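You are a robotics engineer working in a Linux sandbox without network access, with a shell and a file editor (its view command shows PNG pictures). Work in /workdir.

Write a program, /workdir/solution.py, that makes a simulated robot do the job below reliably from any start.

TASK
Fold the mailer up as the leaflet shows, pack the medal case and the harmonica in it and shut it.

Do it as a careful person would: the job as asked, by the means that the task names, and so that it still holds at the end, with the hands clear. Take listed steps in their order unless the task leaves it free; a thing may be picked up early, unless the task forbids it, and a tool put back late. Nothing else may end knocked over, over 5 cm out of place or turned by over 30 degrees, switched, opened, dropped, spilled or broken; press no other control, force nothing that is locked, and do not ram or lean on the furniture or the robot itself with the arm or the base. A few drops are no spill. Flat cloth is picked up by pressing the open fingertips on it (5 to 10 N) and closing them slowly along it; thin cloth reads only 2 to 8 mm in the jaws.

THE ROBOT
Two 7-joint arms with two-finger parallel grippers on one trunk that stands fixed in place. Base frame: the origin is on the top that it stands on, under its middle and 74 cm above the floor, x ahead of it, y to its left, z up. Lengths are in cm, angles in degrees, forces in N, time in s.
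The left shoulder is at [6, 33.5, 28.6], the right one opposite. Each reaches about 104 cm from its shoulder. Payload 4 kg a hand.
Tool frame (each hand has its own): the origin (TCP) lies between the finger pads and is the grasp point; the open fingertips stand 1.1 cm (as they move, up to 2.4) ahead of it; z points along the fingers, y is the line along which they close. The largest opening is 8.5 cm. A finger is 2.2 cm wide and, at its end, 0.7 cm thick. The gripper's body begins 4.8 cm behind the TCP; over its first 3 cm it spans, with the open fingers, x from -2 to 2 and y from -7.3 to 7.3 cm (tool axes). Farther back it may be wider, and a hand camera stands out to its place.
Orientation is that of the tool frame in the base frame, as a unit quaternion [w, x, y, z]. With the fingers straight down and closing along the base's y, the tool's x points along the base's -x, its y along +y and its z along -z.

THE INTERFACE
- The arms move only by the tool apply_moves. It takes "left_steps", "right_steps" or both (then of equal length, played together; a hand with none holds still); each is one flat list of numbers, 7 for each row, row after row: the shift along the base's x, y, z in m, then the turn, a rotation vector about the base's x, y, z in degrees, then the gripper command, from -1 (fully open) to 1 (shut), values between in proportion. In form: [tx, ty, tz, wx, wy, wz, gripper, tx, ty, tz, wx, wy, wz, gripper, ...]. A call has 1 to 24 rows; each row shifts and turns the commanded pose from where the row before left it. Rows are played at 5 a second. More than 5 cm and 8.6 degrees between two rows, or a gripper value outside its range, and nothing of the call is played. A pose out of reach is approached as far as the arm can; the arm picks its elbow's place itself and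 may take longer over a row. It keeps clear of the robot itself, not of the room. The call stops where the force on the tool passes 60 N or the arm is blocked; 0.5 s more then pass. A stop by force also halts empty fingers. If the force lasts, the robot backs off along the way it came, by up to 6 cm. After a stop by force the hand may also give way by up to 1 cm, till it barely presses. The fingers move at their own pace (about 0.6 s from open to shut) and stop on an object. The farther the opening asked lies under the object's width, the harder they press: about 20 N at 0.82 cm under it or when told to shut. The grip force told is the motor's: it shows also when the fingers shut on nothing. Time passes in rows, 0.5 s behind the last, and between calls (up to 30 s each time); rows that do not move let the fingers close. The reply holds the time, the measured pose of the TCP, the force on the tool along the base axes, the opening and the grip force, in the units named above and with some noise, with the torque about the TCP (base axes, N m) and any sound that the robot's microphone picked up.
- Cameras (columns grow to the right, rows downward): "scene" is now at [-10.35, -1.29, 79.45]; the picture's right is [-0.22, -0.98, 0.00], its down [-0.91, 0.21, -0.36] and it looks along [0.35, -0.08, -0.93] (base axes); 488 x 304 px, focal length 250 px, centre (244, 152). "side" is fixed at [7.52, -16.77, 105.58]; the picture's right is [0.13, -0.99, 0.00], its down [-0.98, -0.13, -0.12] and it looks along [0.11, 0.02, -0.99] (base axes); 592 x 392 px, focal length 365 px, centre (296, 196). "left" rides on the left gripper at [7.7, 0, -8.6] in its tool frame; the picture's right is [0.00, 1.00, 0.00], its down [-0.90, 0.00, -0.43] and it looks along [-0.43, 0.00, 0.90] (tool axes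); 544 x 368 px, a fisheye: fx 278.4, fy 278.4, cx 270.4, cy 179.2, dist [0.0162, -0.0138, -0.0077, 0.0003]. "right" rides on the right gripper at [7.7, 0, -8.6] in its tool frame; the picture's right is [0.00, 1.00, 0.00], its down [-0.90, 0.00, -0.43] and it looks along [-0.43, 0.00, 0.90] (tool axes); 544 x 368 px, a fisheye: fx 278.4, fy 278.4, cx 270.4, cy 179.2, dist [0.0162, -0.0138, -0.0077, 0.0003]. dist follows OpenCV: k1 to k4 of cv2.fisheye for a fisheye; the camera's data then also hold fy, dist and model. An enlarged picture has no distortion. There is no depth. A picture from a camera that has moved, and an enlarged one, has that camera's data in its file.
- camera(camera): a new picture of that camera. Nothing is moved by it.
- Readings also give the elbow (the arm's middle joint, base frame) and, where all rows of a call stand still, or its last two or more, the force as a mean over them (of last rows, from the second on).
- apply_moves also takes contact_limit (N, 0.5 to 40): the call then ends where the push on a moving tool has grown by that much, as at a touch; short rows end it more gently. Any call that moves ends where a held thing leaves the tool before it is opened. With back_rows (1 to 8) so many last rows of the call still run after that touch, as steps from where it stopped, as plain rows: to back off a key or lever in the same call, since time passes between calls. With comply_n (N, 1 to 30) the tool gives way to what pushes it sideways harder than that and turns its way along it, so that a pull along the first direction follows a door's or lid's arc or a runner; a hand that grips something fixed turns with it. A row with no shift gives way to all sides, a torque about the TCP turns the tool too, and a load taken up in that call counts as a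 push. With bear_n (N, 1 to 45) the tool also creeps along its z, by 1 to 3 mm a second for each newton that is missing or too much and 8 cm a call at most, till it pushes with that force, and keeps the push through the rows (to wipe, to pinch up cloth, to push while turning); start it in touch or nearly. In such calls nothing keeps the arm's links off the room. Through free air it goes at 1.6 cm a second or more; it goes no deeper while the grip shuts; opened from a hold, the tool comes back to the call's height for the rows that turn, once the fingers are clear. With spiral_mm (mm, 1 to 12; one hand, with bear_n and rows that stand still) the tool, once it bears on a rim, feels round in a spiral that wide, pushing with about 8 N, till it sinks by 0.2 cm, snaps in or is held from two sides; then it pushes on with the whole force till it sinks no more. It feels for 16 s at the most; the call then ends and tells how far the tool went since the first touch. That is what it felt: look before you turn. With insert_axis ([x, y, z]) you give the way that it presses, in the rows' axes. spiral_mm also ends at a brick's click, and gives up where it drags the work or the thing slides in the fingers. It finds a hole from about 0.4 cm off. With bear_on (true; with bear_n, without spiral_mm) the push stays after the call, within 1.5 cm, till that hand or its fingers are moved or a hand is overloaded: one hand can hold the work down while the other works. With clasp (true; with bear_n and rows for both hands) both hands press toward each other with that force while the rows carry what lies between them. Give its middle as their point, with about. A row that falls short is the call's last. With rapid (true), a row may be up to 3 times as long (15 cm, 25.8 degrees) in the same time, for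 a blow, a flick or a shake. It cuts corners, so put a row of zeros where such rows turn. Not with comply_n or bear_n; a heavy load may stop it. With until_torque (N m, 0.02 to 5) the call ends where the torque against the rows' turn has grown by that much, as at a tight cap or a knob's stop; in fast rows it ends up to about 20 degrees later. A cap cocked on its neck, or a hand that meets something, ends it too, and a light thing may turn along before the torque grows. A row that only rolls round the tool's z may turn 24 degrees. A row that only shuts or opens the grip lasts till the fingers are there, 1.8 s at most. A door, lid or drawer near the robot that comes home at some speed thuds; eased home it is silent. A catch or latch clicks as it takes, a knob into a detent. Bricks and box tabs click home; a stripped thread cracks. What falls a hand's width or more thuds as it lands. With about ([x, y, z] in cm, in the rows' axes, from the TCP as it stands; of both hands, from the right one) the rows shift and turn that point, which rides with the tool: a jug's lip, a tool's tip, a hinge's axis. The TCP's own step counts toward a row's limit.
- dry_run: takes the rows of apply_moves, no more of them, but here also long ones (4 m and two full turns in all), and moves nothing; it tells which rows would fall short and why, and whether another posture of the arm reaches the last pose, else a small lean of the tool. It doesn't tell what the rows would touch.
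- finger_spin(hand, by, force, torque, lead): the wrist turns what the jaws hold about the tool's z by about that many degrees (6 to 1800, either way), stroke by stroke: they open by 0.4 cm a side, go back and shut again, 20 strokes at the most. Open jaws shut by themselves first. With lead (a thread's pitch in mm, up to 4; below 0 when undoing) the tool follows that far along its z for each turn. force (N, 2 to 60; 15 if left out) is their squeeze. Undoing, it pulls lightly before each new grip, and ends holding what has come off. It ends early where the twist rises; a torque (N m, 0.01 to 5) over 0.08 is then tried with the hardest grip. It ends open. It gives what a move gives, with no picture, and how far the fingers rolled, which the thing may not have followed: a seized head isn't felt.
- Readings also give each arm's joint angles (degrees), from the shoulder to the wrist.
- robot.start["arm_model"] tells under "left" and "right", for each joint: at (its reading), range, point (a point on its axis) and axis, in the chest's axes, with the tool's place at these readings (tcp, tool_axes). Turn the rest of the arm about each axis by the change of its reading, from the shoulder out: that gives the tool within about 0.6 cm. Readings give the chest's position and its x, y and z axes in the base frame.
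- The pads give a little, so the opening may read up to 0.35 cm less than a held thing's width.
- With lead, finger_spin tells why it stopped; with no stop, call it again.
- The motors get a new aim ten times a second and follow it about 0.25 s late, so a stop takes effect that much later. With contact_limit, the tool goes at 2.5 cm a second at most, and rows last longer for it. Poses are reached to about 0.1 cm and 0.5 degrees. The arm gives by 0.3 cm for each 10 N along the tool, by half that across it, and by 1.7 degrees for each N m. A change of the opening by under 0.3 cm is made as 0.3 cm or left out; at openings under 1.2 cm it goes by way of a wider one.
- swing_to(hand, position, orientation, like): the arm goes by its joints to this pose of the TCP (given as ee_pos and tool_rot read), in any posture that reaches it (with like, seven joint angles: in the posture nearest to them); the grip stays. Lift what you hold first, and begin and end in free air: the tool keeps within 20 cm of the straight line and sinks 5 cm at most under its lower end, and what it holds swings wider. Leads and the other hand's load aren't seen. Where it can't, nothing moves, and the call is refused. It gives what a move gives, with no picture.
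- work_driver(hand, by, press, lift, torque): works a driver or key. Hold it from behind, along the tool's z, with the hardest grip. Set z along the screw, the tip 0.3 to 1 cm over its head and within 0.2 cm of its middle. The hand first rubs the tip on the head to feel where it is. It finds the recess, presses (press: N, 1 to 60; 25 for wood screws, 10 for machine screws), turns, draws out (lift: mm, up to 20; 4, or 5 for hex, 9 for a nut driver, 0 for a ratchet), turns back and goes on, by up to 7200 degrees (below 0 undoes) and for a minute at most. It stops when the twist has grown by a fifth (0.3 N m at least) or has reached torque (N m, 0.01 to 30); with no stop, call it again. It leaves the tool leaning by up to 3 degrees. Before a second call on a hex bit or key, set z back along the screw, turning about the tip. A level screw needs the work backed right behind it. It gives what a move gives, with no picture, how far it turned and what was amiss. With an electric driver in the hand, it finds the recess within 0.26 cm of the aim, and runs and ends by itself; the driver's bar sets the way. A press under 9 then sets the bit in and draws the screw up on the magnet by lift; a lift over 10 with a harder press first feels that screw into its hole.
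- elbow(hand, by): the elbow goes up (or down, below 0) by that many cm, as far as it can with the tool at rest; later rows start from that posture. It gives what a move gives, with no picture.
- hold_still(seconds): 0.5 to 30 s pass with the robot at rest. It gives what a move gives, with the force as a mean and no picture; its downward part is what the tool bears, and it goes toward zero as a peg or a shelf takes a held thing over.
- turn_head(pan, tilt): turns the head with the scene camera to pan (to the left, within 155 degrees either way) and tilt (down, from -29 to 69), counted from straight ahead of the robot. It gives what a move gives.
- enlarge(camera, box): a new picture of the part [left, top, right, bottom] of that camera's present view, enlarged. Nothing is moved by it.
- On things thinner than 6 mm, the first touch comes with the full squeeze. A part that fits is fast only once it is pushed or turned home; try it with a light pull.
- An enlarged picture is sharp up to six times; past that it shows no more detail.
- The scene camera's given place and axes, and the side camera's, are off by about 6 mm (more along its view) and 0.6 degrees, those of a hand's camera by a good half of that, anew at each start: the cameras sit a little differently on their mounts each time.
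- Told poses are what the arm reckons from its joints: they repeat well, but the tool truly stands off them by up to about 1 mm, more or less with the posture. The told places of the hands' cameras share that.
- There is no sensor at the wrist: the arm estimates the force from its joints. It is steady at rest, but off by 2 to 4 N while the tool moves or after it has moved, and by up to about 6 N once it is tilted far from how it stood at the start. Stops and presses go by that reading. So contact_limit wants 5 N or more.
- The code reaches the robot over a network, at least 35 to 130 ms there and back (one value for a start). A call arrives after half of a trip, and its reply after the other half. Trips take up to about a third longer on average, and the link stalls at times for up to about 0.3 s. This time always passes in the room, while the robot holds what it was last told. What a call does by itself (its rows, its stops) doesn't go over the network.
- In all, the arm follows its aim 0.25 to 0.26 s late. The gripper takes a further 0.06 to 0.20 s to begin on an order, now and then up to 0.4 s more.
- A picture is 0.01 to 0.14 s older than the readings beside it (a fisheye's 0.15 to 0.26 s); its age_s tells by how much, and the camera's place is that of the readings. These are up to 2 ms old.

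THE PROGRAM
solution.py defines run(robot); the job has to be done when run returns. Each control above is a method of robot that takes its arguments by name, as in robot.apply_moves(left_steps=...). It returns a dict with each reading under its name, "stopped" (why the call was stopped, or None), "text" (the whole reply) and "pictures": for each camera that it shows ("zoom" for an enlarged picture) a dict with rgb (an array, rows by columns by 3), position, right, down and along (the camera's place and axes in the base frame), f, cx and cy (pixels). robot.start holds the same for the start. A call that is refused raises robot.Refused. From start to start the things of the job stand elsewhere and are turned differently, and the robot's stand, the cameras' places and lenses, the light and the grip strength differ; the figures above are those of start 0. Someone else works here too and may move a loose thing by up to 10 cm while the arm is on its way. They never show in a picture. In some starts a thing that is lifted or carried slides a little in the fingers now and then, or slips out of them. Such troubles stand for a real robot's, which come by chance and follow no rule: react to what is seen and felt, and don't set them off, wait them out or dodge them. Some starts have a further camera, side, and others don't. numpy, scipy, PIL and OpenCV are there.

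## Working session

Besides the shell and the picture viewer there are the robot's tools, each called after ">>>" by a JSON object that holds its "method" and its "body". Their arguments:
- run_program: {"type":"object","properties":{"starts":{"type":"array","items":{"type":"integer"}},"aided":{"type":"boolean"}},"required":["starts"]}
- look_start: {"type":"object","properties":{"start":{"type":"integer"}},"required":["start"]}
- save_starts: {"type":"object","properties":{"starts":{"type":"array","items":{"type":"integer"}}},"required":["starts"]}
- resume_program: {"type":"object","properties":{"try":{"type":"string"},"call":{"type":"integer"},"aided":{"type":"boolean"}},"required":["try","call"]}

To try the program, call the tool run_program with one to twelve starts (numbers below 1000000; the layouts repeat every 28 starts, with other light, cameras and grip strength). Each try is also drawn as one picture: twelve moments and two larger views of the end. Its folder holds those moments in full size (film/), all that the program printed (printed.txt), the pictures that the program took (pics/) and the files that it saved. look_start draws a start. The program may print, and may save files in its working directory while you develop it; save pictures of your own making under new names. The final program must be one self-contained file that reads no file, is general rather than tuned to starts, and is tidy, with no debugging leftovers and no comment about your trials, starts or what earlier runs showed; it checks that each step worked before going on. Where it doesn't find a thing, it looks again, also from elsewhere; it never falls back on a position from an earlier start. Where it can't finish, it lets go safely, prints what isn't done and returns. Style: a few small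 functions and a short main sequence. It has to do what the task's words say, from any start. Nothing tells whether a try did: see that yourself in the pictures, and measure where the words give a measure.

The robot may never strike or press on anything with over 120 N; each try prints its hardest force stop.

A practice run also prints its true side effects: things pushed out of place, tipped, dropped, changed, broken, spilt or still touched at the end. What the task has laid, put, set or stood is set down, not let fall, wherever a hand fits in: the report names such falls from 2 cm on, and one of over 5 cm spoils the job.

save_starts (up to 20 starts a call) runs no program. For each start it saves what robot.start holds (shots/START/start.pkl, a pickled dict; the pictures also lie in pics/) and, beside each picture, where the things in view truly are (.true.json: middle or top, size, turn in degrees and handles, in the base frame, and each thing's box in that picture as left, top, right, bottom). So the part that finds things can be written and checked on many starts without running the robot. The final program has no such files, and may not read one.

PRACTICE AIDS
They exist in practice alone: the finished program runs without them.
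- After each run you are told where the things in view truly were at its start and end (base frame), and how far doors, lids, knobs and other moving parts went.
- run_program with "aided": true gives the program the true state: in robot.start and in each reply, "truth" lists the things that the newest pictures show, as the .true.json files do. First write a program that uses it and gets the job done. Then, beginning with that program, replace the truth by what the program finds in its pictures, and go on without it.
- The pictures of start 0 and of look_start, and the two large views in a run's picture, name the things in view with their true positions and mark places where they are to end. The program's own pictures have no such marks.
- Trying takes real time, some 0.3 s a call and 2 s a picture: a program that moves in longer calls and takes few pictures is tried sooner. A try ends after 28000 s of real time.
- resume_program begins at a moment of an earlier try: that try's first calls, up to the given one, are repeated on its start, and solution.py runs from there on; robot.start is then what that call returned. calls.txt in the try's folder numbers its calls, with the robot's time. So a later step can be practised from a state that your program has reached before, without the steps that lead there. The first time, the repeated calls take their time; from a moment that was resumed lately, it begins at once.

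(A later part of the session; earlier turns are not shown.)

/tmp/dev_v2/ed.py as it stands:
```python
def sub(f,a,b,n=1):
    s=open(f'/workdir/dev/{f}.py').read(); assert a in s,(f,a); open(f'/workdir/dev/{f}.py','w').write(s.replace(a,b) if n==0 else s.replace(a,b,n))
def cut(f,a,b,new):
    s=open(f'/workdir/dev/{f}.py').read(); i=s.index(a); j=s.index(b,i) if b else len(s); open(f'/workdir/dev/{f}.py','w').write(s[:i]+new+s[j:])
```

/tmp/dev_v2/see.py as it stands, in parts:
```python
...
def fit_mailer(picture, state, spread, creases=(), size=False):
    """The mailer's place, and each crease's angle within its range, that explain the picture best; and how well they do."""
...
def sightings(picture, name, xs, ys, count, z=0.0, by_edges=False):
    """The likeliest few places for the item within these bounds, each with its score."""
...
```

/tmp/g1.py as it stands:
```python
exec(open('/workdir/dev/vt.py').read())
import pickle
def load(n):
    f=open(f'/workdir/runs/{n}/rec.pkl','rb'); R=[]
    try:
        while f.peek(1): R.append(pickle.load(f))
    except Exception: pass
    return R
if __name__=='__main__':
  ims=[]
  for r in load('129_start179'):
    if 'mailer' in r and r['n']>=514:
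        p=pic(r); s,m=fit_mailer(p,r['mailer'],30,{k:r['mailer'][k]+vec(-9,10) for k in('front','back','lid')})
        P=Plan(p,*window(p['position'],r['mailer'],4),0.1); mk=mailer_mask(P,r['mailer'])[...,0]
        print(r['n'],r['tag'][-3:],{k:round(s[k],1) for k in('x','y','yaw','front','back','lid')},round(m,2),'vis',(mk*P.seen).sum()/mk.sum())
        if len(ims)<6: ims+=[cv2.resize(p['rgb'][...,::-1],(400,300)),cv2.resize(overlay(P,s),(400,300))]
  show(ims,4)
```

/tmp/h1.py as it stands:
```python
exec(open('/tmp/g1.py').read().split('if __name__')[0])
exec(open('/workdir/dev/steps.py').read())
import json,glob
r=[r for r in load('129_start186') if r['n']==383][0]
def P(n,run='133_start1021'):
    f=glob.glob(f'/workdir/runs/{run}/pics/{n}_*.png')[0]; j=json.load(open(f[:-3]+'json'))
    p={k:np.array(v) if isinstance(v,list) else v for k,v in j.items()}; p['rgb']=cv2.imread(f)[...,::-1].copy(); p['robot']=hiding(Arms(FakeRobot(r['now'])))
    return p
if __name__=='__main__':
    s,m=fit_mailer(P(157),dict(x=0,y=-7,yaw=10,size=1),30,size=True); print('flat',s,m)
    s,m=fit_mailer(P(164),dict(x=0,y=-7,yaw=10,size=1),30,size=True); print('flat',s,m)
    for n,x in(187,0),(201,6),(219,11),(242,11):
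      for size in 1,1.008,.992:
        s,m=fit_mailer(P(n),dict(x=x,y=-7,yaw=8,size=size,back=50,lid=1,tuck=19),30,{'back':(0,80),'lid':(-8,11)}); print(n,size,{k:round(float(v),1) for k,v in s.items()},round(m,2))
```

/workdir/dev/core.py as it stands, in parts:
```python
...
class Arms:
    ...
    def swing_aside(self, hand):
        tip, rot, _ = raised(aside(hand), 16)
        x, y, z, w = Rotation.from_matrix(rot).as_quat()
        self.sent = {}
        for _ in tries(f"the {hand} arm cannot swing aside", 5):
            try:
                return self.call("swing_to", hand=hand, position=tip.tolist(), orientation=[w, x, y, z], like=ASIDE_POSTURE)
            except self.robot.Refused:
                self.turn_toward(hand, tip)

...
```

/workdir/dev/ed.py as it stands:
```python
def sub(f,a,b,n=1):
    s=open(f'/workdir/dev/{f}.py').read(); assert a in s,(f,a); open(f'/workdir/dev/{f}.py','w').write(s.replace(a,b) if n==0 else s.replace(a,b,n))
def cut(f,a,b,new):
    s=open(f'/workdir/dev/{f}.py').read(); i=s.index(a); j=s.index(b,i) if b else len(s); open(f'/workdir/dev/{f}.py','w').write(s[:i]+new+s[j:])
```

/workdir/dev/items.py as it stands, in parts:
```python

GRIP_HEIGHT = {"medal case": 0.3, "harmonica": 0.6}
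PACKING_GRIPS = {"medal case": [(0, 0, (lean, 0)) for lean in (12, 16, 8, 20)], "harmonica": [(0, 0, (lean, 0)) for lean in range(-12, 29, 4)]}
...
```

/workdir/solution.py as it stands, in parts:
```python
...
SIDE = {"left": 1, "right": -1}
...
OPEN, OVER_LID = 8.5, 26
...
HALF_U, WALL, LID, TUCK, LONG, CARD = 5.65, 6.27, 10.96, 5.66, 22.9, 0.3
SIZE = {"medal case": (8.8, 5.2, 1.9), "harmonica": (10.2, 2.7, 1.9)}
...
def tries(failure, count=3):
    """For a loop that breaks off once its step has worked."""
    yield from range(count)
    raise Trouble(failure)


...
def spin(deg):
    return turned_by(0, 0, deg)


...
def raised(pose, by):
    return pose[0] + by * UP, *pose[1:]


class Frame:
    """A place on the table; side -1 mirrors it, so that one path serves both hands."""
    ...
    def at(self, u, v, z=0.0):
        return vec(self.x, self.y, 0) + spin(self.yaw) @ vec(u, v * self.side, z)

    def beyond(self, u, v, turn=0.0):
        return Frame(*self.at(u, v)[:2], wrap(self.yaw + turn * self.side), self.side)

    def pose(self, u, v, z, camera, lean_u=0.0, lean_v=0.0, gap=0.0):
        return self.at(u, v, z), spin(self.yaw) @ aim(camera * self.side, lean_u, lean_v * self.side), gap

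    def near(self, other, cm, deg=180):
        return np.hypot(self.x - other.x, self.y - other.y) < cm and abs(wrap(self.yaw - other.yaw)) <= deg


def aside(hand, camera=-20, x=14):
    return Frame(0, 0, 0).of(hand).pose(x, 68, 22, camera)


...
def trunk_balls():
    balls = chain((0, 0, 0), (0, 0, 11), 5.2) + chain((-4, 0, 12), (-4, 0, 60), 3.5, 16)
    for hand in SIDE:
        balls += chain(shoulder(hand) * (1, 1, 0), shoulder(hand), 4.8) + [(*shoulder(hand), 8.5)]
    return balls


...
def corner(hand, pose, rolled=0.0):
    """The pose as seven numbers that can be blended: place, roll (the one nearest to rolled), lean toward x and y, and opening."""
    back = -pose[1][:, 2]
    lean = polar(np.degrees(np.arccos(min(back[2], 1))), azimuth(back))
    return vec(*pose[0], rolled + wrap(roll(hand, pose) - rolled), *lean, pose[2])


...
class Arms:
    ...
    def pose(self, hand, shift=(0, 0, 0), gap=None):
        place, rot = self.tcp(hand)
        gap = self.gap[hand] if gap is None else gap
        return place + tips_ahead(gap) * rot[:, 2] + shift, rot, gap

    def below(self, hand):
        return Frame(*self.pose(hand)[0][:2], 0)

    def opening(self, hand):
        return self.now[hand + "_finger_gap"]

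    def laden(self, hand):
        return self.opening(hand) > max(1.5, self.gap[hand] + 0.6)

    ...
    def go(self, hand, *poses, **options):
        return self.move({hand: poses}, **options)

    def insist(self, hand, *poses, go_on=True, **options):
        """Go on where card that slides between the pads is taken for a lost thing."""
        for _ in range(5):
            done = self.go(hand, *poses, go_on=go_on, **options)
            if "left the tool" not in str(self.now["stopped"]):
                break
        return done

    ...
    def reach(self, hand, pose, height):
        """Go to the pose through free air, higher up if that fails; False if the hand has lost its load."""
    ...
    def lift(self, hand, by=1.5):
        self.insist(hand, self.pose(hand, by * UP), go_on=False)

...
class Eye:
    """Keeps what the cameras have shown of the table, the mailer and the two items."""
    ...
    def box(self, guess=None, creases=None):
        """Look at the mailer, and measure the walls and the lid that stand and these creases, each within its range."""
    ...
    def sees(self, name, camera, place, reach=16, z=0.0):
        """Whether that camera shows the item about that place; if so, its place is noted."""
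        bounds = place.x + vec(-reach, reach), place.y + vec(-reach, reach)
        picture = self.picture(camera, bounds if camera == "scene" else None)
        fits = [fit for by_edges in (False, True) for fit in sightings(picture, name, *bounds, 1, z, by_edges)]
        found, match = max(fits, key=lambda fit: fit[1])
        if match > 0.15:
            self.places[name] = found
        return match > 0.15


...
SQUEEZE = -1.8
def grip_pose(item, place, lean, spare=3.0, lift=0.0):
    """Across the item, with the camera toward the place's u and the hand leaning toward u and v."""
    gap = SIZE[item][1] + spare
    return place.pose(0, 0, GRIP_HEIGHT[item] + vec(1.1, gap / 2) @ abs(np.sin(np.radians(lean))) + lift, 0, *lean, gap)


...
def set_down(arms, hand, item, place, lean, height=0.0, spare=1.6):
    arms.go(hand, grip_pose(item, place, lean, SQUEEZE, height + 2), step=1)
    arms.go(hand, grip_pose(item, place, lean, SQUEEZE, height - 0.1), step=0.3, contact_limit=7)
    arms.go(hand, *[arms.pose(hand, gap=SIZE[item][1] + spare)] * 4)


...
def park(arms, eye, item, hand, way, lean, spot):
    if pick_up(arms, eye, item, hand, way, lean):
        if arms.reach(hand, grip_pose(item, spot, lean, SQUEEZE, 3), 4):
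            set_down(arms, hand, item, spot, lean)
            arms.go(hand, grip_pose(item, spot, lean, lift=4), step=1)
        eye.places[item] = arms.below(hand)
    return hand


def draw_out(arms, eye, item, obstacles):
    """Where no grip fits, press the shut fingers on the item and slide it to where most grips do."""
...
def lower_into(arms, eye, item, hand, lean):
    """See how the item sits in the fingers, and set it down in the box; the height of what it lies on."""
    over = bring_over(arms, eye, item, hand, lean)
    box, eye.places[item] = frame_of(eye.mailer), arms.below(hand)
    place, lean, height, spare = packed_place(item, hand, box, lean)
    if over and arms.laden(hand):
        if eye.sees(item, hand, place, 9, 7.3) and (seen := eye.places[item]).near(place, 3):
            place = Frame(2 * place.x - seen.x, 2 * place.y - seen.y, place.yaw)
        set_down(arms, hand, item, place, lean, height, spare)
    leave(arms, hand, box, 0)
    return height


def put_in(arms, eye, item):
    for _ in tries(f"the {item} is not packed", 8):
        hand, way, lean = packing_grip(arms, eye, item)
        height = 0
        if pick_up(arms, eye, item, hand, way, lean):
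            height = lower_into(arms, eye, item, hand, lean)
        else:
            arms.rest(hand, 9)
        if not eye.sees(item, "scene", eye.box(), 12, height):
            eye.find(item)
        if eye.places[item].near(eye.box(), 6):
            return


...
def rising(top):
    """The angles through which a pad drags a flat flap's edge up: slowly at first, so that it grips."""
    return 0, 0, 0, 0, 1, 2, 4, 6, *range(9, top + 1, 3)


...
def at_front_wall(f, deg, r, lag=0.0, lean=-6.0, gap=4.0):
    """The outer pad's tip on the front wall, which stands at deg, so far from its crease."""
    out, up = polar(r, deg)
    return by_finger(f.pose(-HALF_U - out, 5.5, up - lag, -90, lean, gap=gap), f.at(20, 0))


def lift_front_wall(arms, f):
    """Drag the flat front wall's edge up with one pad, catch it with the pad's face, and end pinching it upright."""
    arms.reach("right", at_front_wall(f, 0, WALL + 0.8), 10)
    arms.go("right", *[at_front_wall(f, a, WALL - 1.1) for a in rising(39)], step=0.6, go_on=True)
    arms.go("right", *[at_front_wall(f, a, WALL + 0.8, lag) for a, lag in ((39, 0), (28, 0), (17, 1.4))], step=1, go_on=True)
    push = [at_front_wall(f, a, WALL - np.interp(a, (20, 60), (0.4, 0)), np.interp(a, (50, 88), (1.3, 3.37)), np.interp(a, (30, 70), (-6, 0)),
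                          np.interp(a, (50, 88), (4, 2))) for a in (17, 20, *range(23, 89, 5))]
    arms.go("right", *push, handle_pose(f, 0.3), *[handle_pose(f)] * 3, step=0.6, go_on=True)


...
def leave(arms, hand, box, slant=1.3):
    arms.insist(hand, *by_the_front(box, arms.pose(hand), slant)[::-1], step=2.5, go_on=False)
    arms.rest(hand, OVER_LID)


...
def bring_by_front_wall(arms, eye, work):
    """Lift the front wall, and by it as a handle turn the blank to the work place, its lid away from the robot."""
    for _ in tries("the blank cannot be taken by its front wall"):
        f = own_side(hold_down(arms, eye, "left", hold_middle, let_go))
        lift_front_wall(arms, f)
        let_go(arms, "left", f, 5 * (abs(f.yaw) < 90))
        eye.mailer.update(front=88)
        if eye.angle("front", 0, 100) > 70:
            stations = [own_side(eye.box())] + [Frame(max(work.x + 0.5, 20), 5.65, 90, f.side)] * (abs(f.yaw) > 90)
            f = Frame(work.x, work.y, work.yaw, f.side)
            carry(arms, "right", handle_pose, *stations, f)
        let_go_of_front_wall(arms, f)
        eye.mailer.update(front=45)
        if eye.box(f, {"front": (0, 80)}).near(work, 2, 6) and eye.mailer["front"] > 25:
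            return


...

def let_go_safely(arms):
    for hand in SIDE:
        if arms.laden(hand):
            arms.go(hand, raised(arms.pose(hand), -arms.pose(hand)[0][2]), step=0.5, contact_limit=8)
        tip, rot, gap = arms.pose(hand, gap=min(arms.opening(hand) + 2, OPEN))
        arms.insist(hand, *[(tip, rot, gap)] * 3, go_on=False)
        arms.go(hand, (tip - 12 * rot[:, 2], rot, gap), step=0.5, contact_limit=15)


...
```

View /workdir/v/b.png

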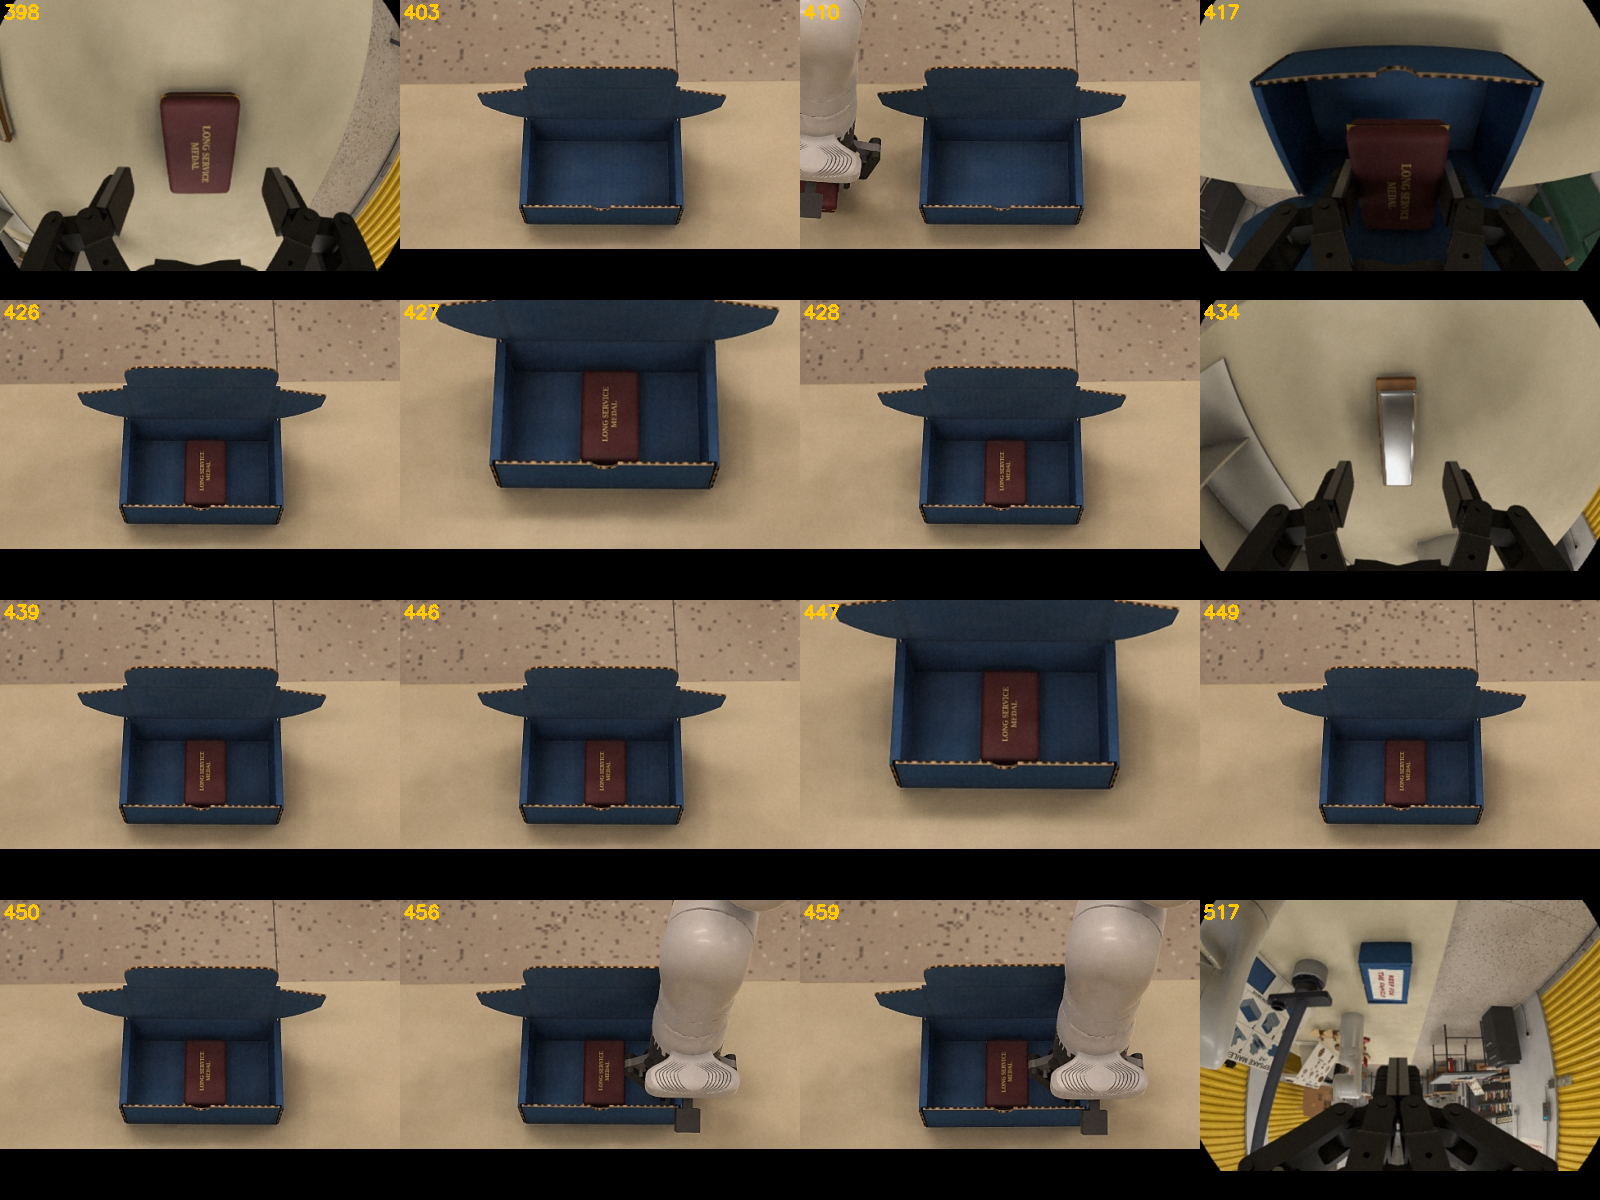

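View /workdir/v/c.png

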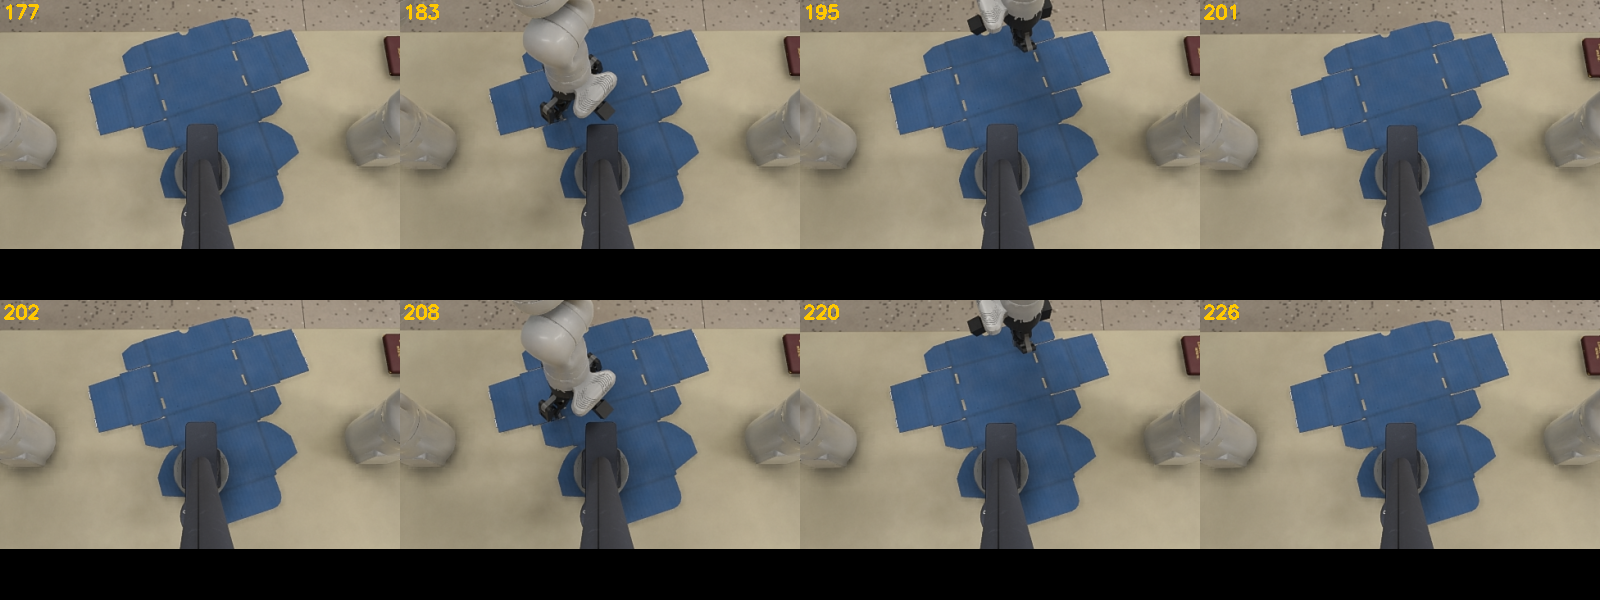

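View /workdir/v/a.png

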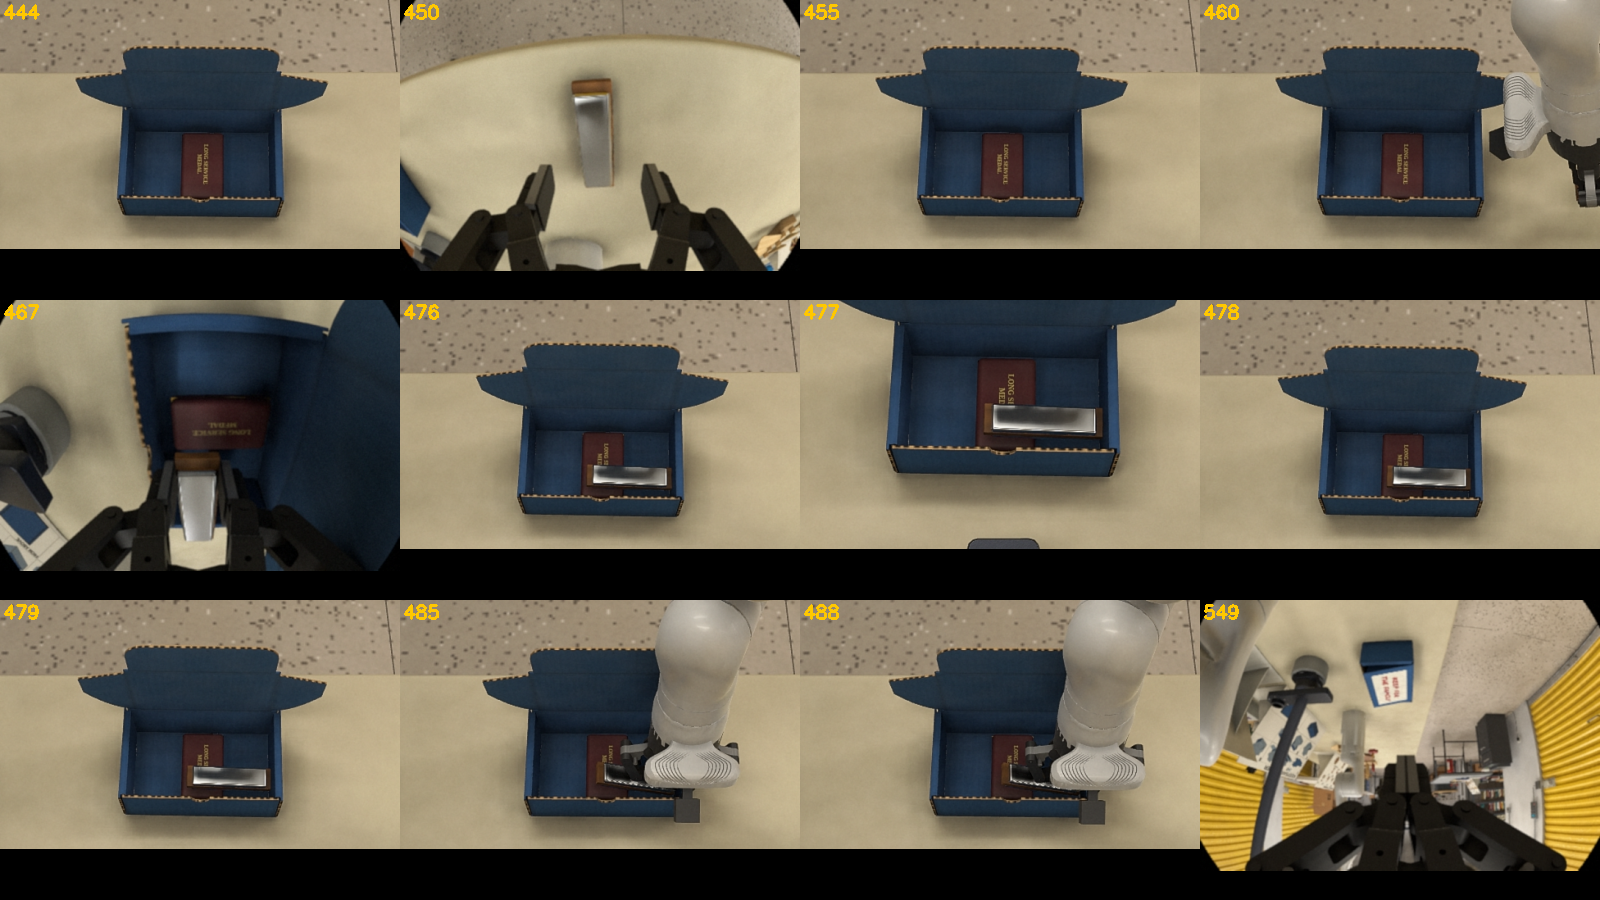

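View /workdir/runs/135_start1043/film.png

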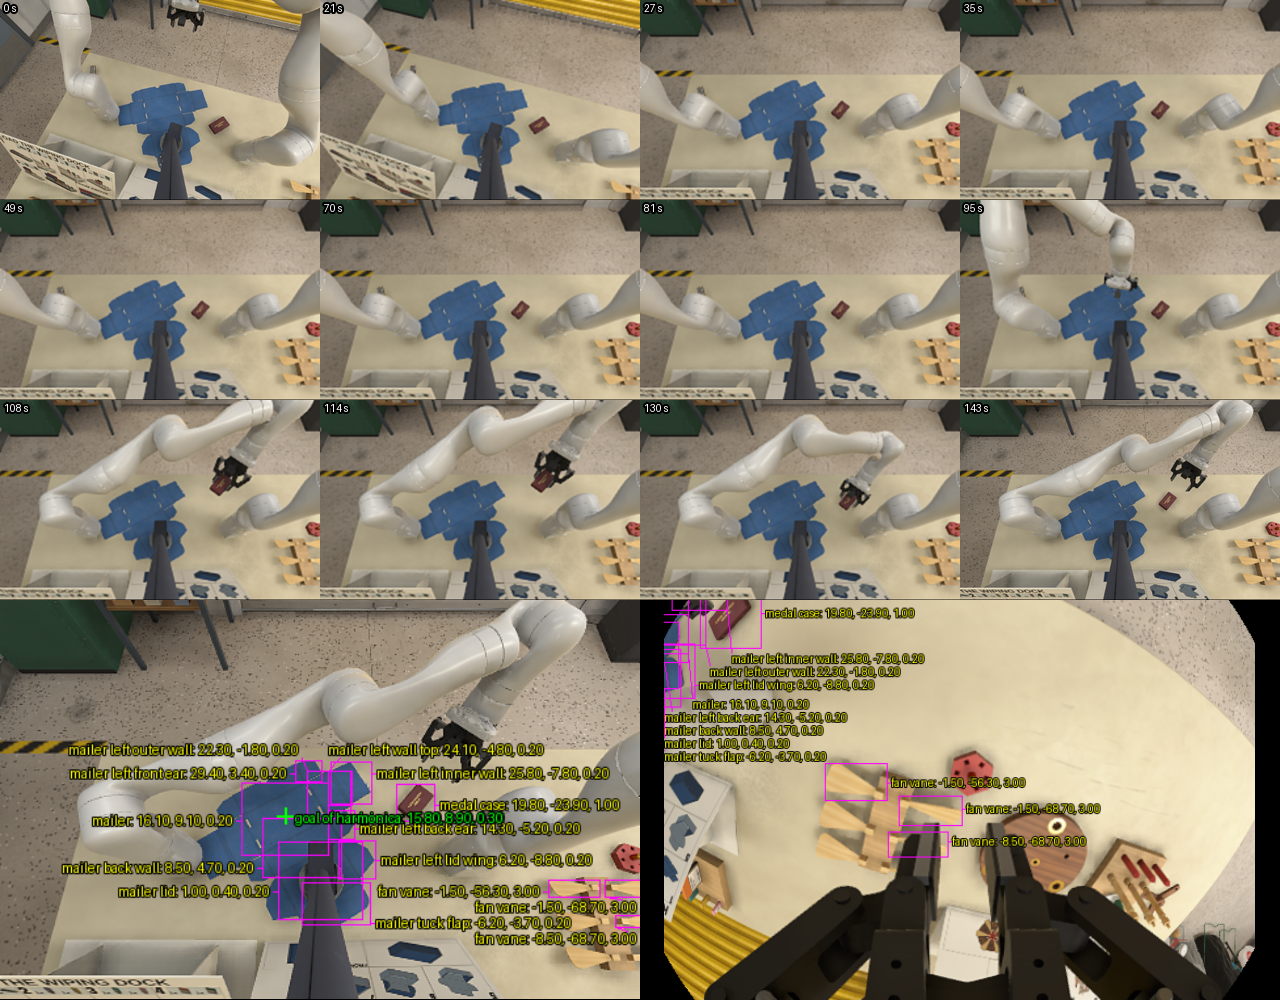

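```bash
cd /workdir; ls runs/135_start1033/pics | grep png | tr '\n' ' '; cat > /tmp/h7.py <<'E'
exec(open('/tmp/h1.py').read().split('if __name__==')[0])
import os
def show_(fs): return [(round(f.x,1),round(f.y,1),round(f.yaw),round(float(m),2)) for f,m in fs]
def Q(n,run):
    p=P(n,run); p['robot']=[]; return p
for z in 0,2.2: print('1042',z,[show_(sightings(Q('447','135_start1042'),'harmonica',(9.6,33.6),(-12,12),1,z,be)) for be in(False,True)])
run='135_start1034'; p=Q('467',run); print(p['position'],p['along'],p.get('model'))
print('1034',[show_(sightings(p,'harmonica',(11,29),(-9,9),1,7.3,be)) for be in(False,True)])
run='135_start1033'; fs=sorted(f for f in os.listdir(f'/workdir/runs/{run}/pics') if f.endswith('png')); i=fs.index('149_zoom.png')
for f in fs[i-5:i+2]:
    s,m=fit_mailer(Q(f[:3],run),dict(x=19,y=0,yaw=-164,size=1),6,size=True); print(f,{k:round(float(v),3) for k,v in s.items()},round(m,2),flush=True)
E
python3 /tmp/h7.py
```

```text
000_left.png 000_right.png 000_scene.png 000_side.png 007_scene.png 012_left.png 017_right.png 022_left.png 027_right.png 028_scene.png 029_zoom.png 046_right.png 063_right.png 078_left.png 094_left.png 103_zoom.png 116_zoom.png 117_zoom.png 123_left.png 129_left.png 138_right.png 144_right.png 149_zoom.png 150_zoom.png 151_zoom.png 157_zoom.png 170_zoom.png 176_zoom.png 177_zoom.png 183_zoom.png 195_zoom.png 201_zoom.png 202_zoom.png 208_zoom.png 220_zoom.png 226_zoom.png 1042 0 [[(8.1, -6.1, 90, -0.02)], [(20.8, -0.8, 179, 0.1)]]
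1042 2.2 [[(7.5, -7.9, 90, -0.02)], [(19.7, -0.8, 0, 0.12)]]
[19.58  9.02 17.59] [-0.0099 -0.551  -0.8345] fisheye
1034 [[(21.0, -3.3, 131, 0.37)], [(18.9, 1.0, 53, 0.37)]]
117_zoom.png {'x': 19.928, 'y': 0.686, 'yaw': -161.0, 'size': 1.018} 0.77
123_left.png {'x': 19.464, 'y': 0.036, 'yaw': -161.76, 'size': 0.985} 0.55
129_left.png {'x': 19.65, 'y': 0.464, 'yaw': -161.74, 'size': 0.993} 0.95
138_right.png {'x': 19.814, 'y': 0.036, 'yaw': -161.38, 'size': 0.999} 0.74
144_right.png {'x': 19.772, 'y': 0.414, 'yaw': -161.5, 'size': 1.005} 0.91
149_zoom.png {'x': 19.928, 'y': 0.686, 'yaw': -161.0, 'size': 1.018} 0.77
150_zoom.png {'x': 19.964, 'y': 0.686, 'yaw': -161.0, 'size': 1.018} 0.77
```

View /workdir/runs/135_start1034/film.png

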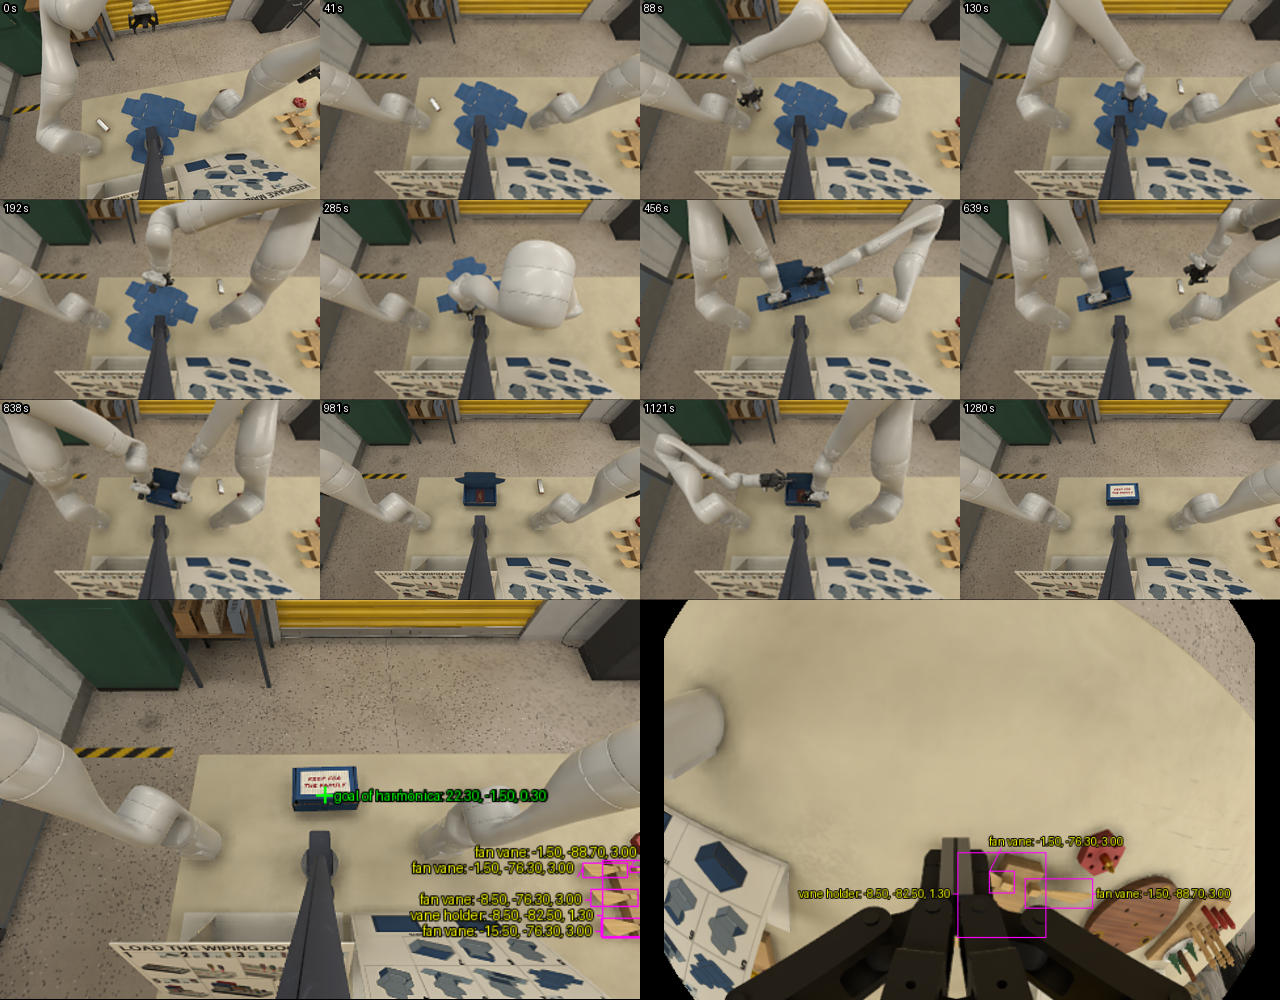

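```bash
cd /workdir; python3 - <<'E'
exec(open('/workdir/dev/ed.py').read())
sub('items','''        if arms.reach(hand, grip_pose(item, spot, lean, SQUEEZE, 3), 4):
            set_down(arms, hand, item, spot, lean)
            arms.go(hand, grip_pose(item, spot, lean, lift=4), step=1)
''','''        try:
            if arms.reach(hand, grip_pose(item, spot, lean, SQUEEZE, 3), 4):
                set_down(arms, hand, item, spot, lean)
                arms.go(hand, grip_pose(item, spot, lean, lift=4), step=1)
        except Trouble:
            arms.dead_ends.append(corner(hand, grip_pose(item, spot, lean)))
            let_go_safely(arms, hand)
''')
cut('items','''    if over and arms.laden(hand):''','''def put_in''','''    held = over and arms.laden(hand)
    if held:
        if eye.sees(item, hand, place, 9, 7.3) and (seen := eye.places[item]).near(place, SIZE[item][0] / 2.5):
            place = place.beyond((place.at(0, 0) - seen.at(0, 0)) @ spin(place.yaw)[:, 0], 0)
        set_down(arms, hand, item, place, lean, height, spare)
    leave(arms, hand, box, 0)
    return height if held else 0


''')
sub('items','''the height of what it lies on."""''','''the height of what it lies on, or 0 if it was lost."""''')
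sub('eye','''        fits = [fit for by_edges in (False, True) for fit in sightings(picture, name, *bounds, 1, z, by_edges)]
        found, match = max(fits, key=lambda fit: fit[1])
''','''        by_colour, by_edges = (next(sightings(picture, name, *bounds, 1, z, edges)) for edges in (False, True))
        mistaken = not z and any(by_edges[0].near(other, 6) for key, other in self.places.items() if key != name)
        found, match = by_colour if mistaken or by_colour[1] >= by_edges[1] else by_edges
''')
sub('steps','def lift_front_wall(arms, f):','def lift_front_wall(arms, f, deeper):')
sub('steps','at_front_wall(f, a, WALL - 1.1) for a in rising(39)]','at_front_wall(f, a, r, deeper) for a, r in [(0, WALL + 0.8)] + [(a, WALL - 1.1) for a in rising(39)]]') if False else None
sub('steps','''    arms.go("right", *[at_front_wall(f, a, WALL - 1.1) for a in rising(39)], step=0.6, go_on=True)''','''    if deeper:
        arms.go("right", at_front_wall(f, 0, WALL + 0.8, deeper), step=0.3, go_on=True)
    arms.go("right", *[at_front_wall(f, a, WALL - 1.1, deeper) for a in rising(39)], step=0.6, go_on=True)''')
sub('main','''    for _ in tries("the blank cannot be taken by its front wall"):''','''    for attempt in tries("the blank cannot be taken by its front wall", 4):''')
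sub('main','lift_front_wall(arms, f)','lift_front_wall(arms, f, 0.45 * min(attempt, 2))')
import re
for f in ('main','fin'):
    s=open(f'/workdir/dev/{f}.py').read()
    if 'def let_go_safely' in s:
        i=s.index('def let_go_safely'); j=s.index('\n\n\n',i) if '\n\n\n' in s[i:] else len(s)
        s=s[:i]+'''def let_go_safely(arms, hand):
    if arms.laden(hand):
        arms.go(hand, raised(arms.pose(hand), -arms.pose(hand)[0][2]), step=0.5, contact_limit=8)
    tip, rot, gap = arms.pose(hand, gap=min(arms.opening(hand) + 2, OPEN))
    arms.insist(hand, *[(tip, rot, gap)] * 3, go_on=False)
    arms.lift(hand)
    arms.go(hand, (tip - 12 * rot[:, 2], rot, gap), step=0.5, contact_limit=15)'''+(s[j:] or '\n')
    s=s.replace('''        let_go_safely(arms)''','''        for hand in SIDE:
            let_go_safely(arms, hand)''')
    open(f'/workdir/dev/{f}.py','w').write(s)
E
dev/final; diff dev/final_v3.py solution.py | grep '^[<>]' | cut -c1-160; cat > /tmp/h8.py <<'E'
exec(open('/tmp/h1.py').read().split('if __name__==')[0])
exec(open('/workdir/solution.py').read())
from unittest.mock import MagicMock
e=Eye(None); e.places={'medal case':Frame(22,-.5,0),'harmonica':Frame(20,20,0)}
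for n,run,z in ('447','135_start1042',0),('477','135_start1034',0),('477','135_start1034',2.2):
    e.picture=lambda *a: {**P(n,run),'robot':[]}; print(n,z,e.sees('harmonica','scene',Frame(21.6,0,0),12,z),e.places['harmonica'].at(0,0))
a=MagicMock(); a.below.return_value=Frame(20,0,0); a.pose.return_value=aside('left'); a.opening.return_value=2.
m=MagicMock(); m.box.return_value=Frame(21.5,0,0); m.mailer=dict(x=21.5,y=0,yaw=0); m.places={}
def sees(item,*k): m.places[item]=Frame(21,-3.3,131); return True
m.sees=sees; set_down=lambda a,h,i,p,*k: print('set',p.at(0,0),p.yaw)
print(lower_into(a,m,'harmonica','right',(8,0)),lower_into(a,m,'medal case','left',(8,0))); lift_front_wall(a,Frame(20,0,180),.45); let_go_safely(a,'left')
E
python3 /tmp/h8.py; python3 -c "
import cv2
a=cv2.imread('runs/135_start1034/pics/549_left.png')[30:170,170:340]; b=cv2.imread('runs/135_start1042/pics/517_left.png')[30:170,170:340]
import numpy as np; cv2.imwrite('v/a.png',cv2.resize(np.hstack([a,b]),None,fx=3,fy=3,interpolation=cv2.INTER_CUBIC))"; cp solution.py dev/final_v4.py
```

```text
<         fits = [fit for by_edges in (False, True) for fit in sightings(picture, name, *bounds, 1, z, by_edges)]
<         found, match = max(fits, key=lambda fit: fit[1])
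>         by_colour, by_edges = (next(sightings(picture, name, *bounds, 1, z, edges)) for edges in (False, True))
>         mistaken = not z and any(by_edges[0].near(other, 6) for key, other in self.places.items() if key != name)
>         found, match = by_colour if mistaken or by_colour[1] >= by_edges[1] else by_edges
<         if arms.reach(hand, grip_pose(item, spot, lean, SQUEEZE, 3), 4):
<             set_down(arms, hand, item, spot, lean)
<             arms.go(hand, grip_pose(item, spot, lean, lift=4), step=1)
>         try:
>             if arms.reach(hand, grip_pose(item, spot, lean, SQUEEZE, 3), 4):
>                 set_down(arms, hand, item, spot, lean)
>                 arms.go(hand, grip_pose(item, spot, lean, lift=4), step=1)
>         except Trouble:
>             arms.dead_ends.append(corner(hand, grip_pose(item, spot, lean)))
>             let_go_safely(arms, hand)
<     """See how the item sits in the fingers, and set it down in the box; the height of what it lies on."""
>     """See how the item sits in the fingers, and set it down in the box; the height of what it lies on, or 0 if it was lost."""
<     if over and arms.laden(hand):
<         if eye.sees(item, hand, place, 9, 7.3) and (seen := eye.places[item]).near(place, 3):
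<             place = Frame(2 * place.x - seen.x, 2 * place.y - seen.y, place.yaw)
>     held = over and arms.laden(hand)
>     if held:
>         if eye.sees(item, hand, place, 9, 7.3) and (seen := eye.places[item]).near(place, SIZE[item][0] / 2.5):
>             place = place.beyond((place.at(0, 0) - seen.at(0, 0)) @ spin(place.yaw)[:, 0], 0)
<     return height
>     return height if held else 0
< def lift_front_wall(arms, f):
> def lift_front_wall(arms, f, deeper):
<     arms.go("right", *[at_front_wall(f, a, WALL - 1.1) for a in rising(39)], step=0.6, go_on=True)
>     if deeper:
>         arms.go("right", at_front_wall(f, 0, WALL + 0.8, deeper), step=0.3, go_on=True)
>     arms.go("right", *[at_front_wall(f, a, WALL - 1.1, deeper) for a in rising(39)], step=0.6, go_on=True)
<     for _ in tries("the blank cannot be taken by its front wall"):
>     for attempt in tries("the blank cannot be taken by its front wall", 4):
<         lift_front_wall(arms, f)
>         lift_front_wall(arms, f, 0.45 * min(attempt, 2))
< def let_go_safely(arms):
<     for hand in SIDE:
<         if arms.laden(hand):
<             arms.go(hand, raised(arms.pose(hand), -arms.pose(hand)[0][2]), step=0.5, contact_limit=8)
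<         tip, rot, gap = arms.pose(hand, gap=min(arms.opening(hand) + 2, OPEN))
<         arms.insist(hand, *[(tip, rot, gap)] * 3, go_on=False)
<         arms.go(hand, (tip - 12 * rot[:, 2], rot, gap), step=0.5, contact_limit=15)
> def let_go_safely(arms, hand):
>     if arms.laden(hand):
>         arms.go(hand, raised(arms.pose(hand), -arms.pose(hand)[0][2]), step=0.5, contact_limit=8)
>     tip, rot, gap = arms.pose(hand, gap=min(arms.opening(hand) + 2, OPEN))
>     arms.insist(hand, *[(tip, rot, gap)] * 3, go_on=False)
>     arms.lift(hand)
>     arms.go(hand, (tip - 12 * rot[:, 2], rot, gap), step=0.5, contact_limit=15)
<         let_go_safely(arms)
>         for hand in SIDE:
>             let_go_safely(arms, hand)
447 0 False [20. 20.  0.]
477 0 True [21.33 -3.2   0.  ]
477 2.2 True [20.46 -3.26  0.  ]
set [19.6  3.3  0. ] 90.0
set [2.26000000e+01 9.79717439e-17 0.00000000e+00] -180.0
2.1999999999999997 0.3
```

View /workdir/v/a.png

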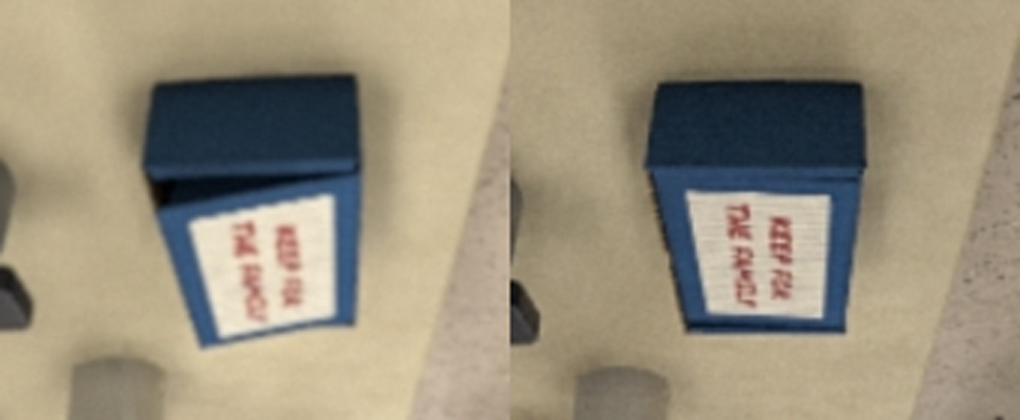

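```bash
cd /workdir; cmp solution.py dev/final_v4.py && echo same; python3 -m py_compile solution.py && echo ok; wc -l solution.py
```

```text
same
ok
1490 solution.py
```

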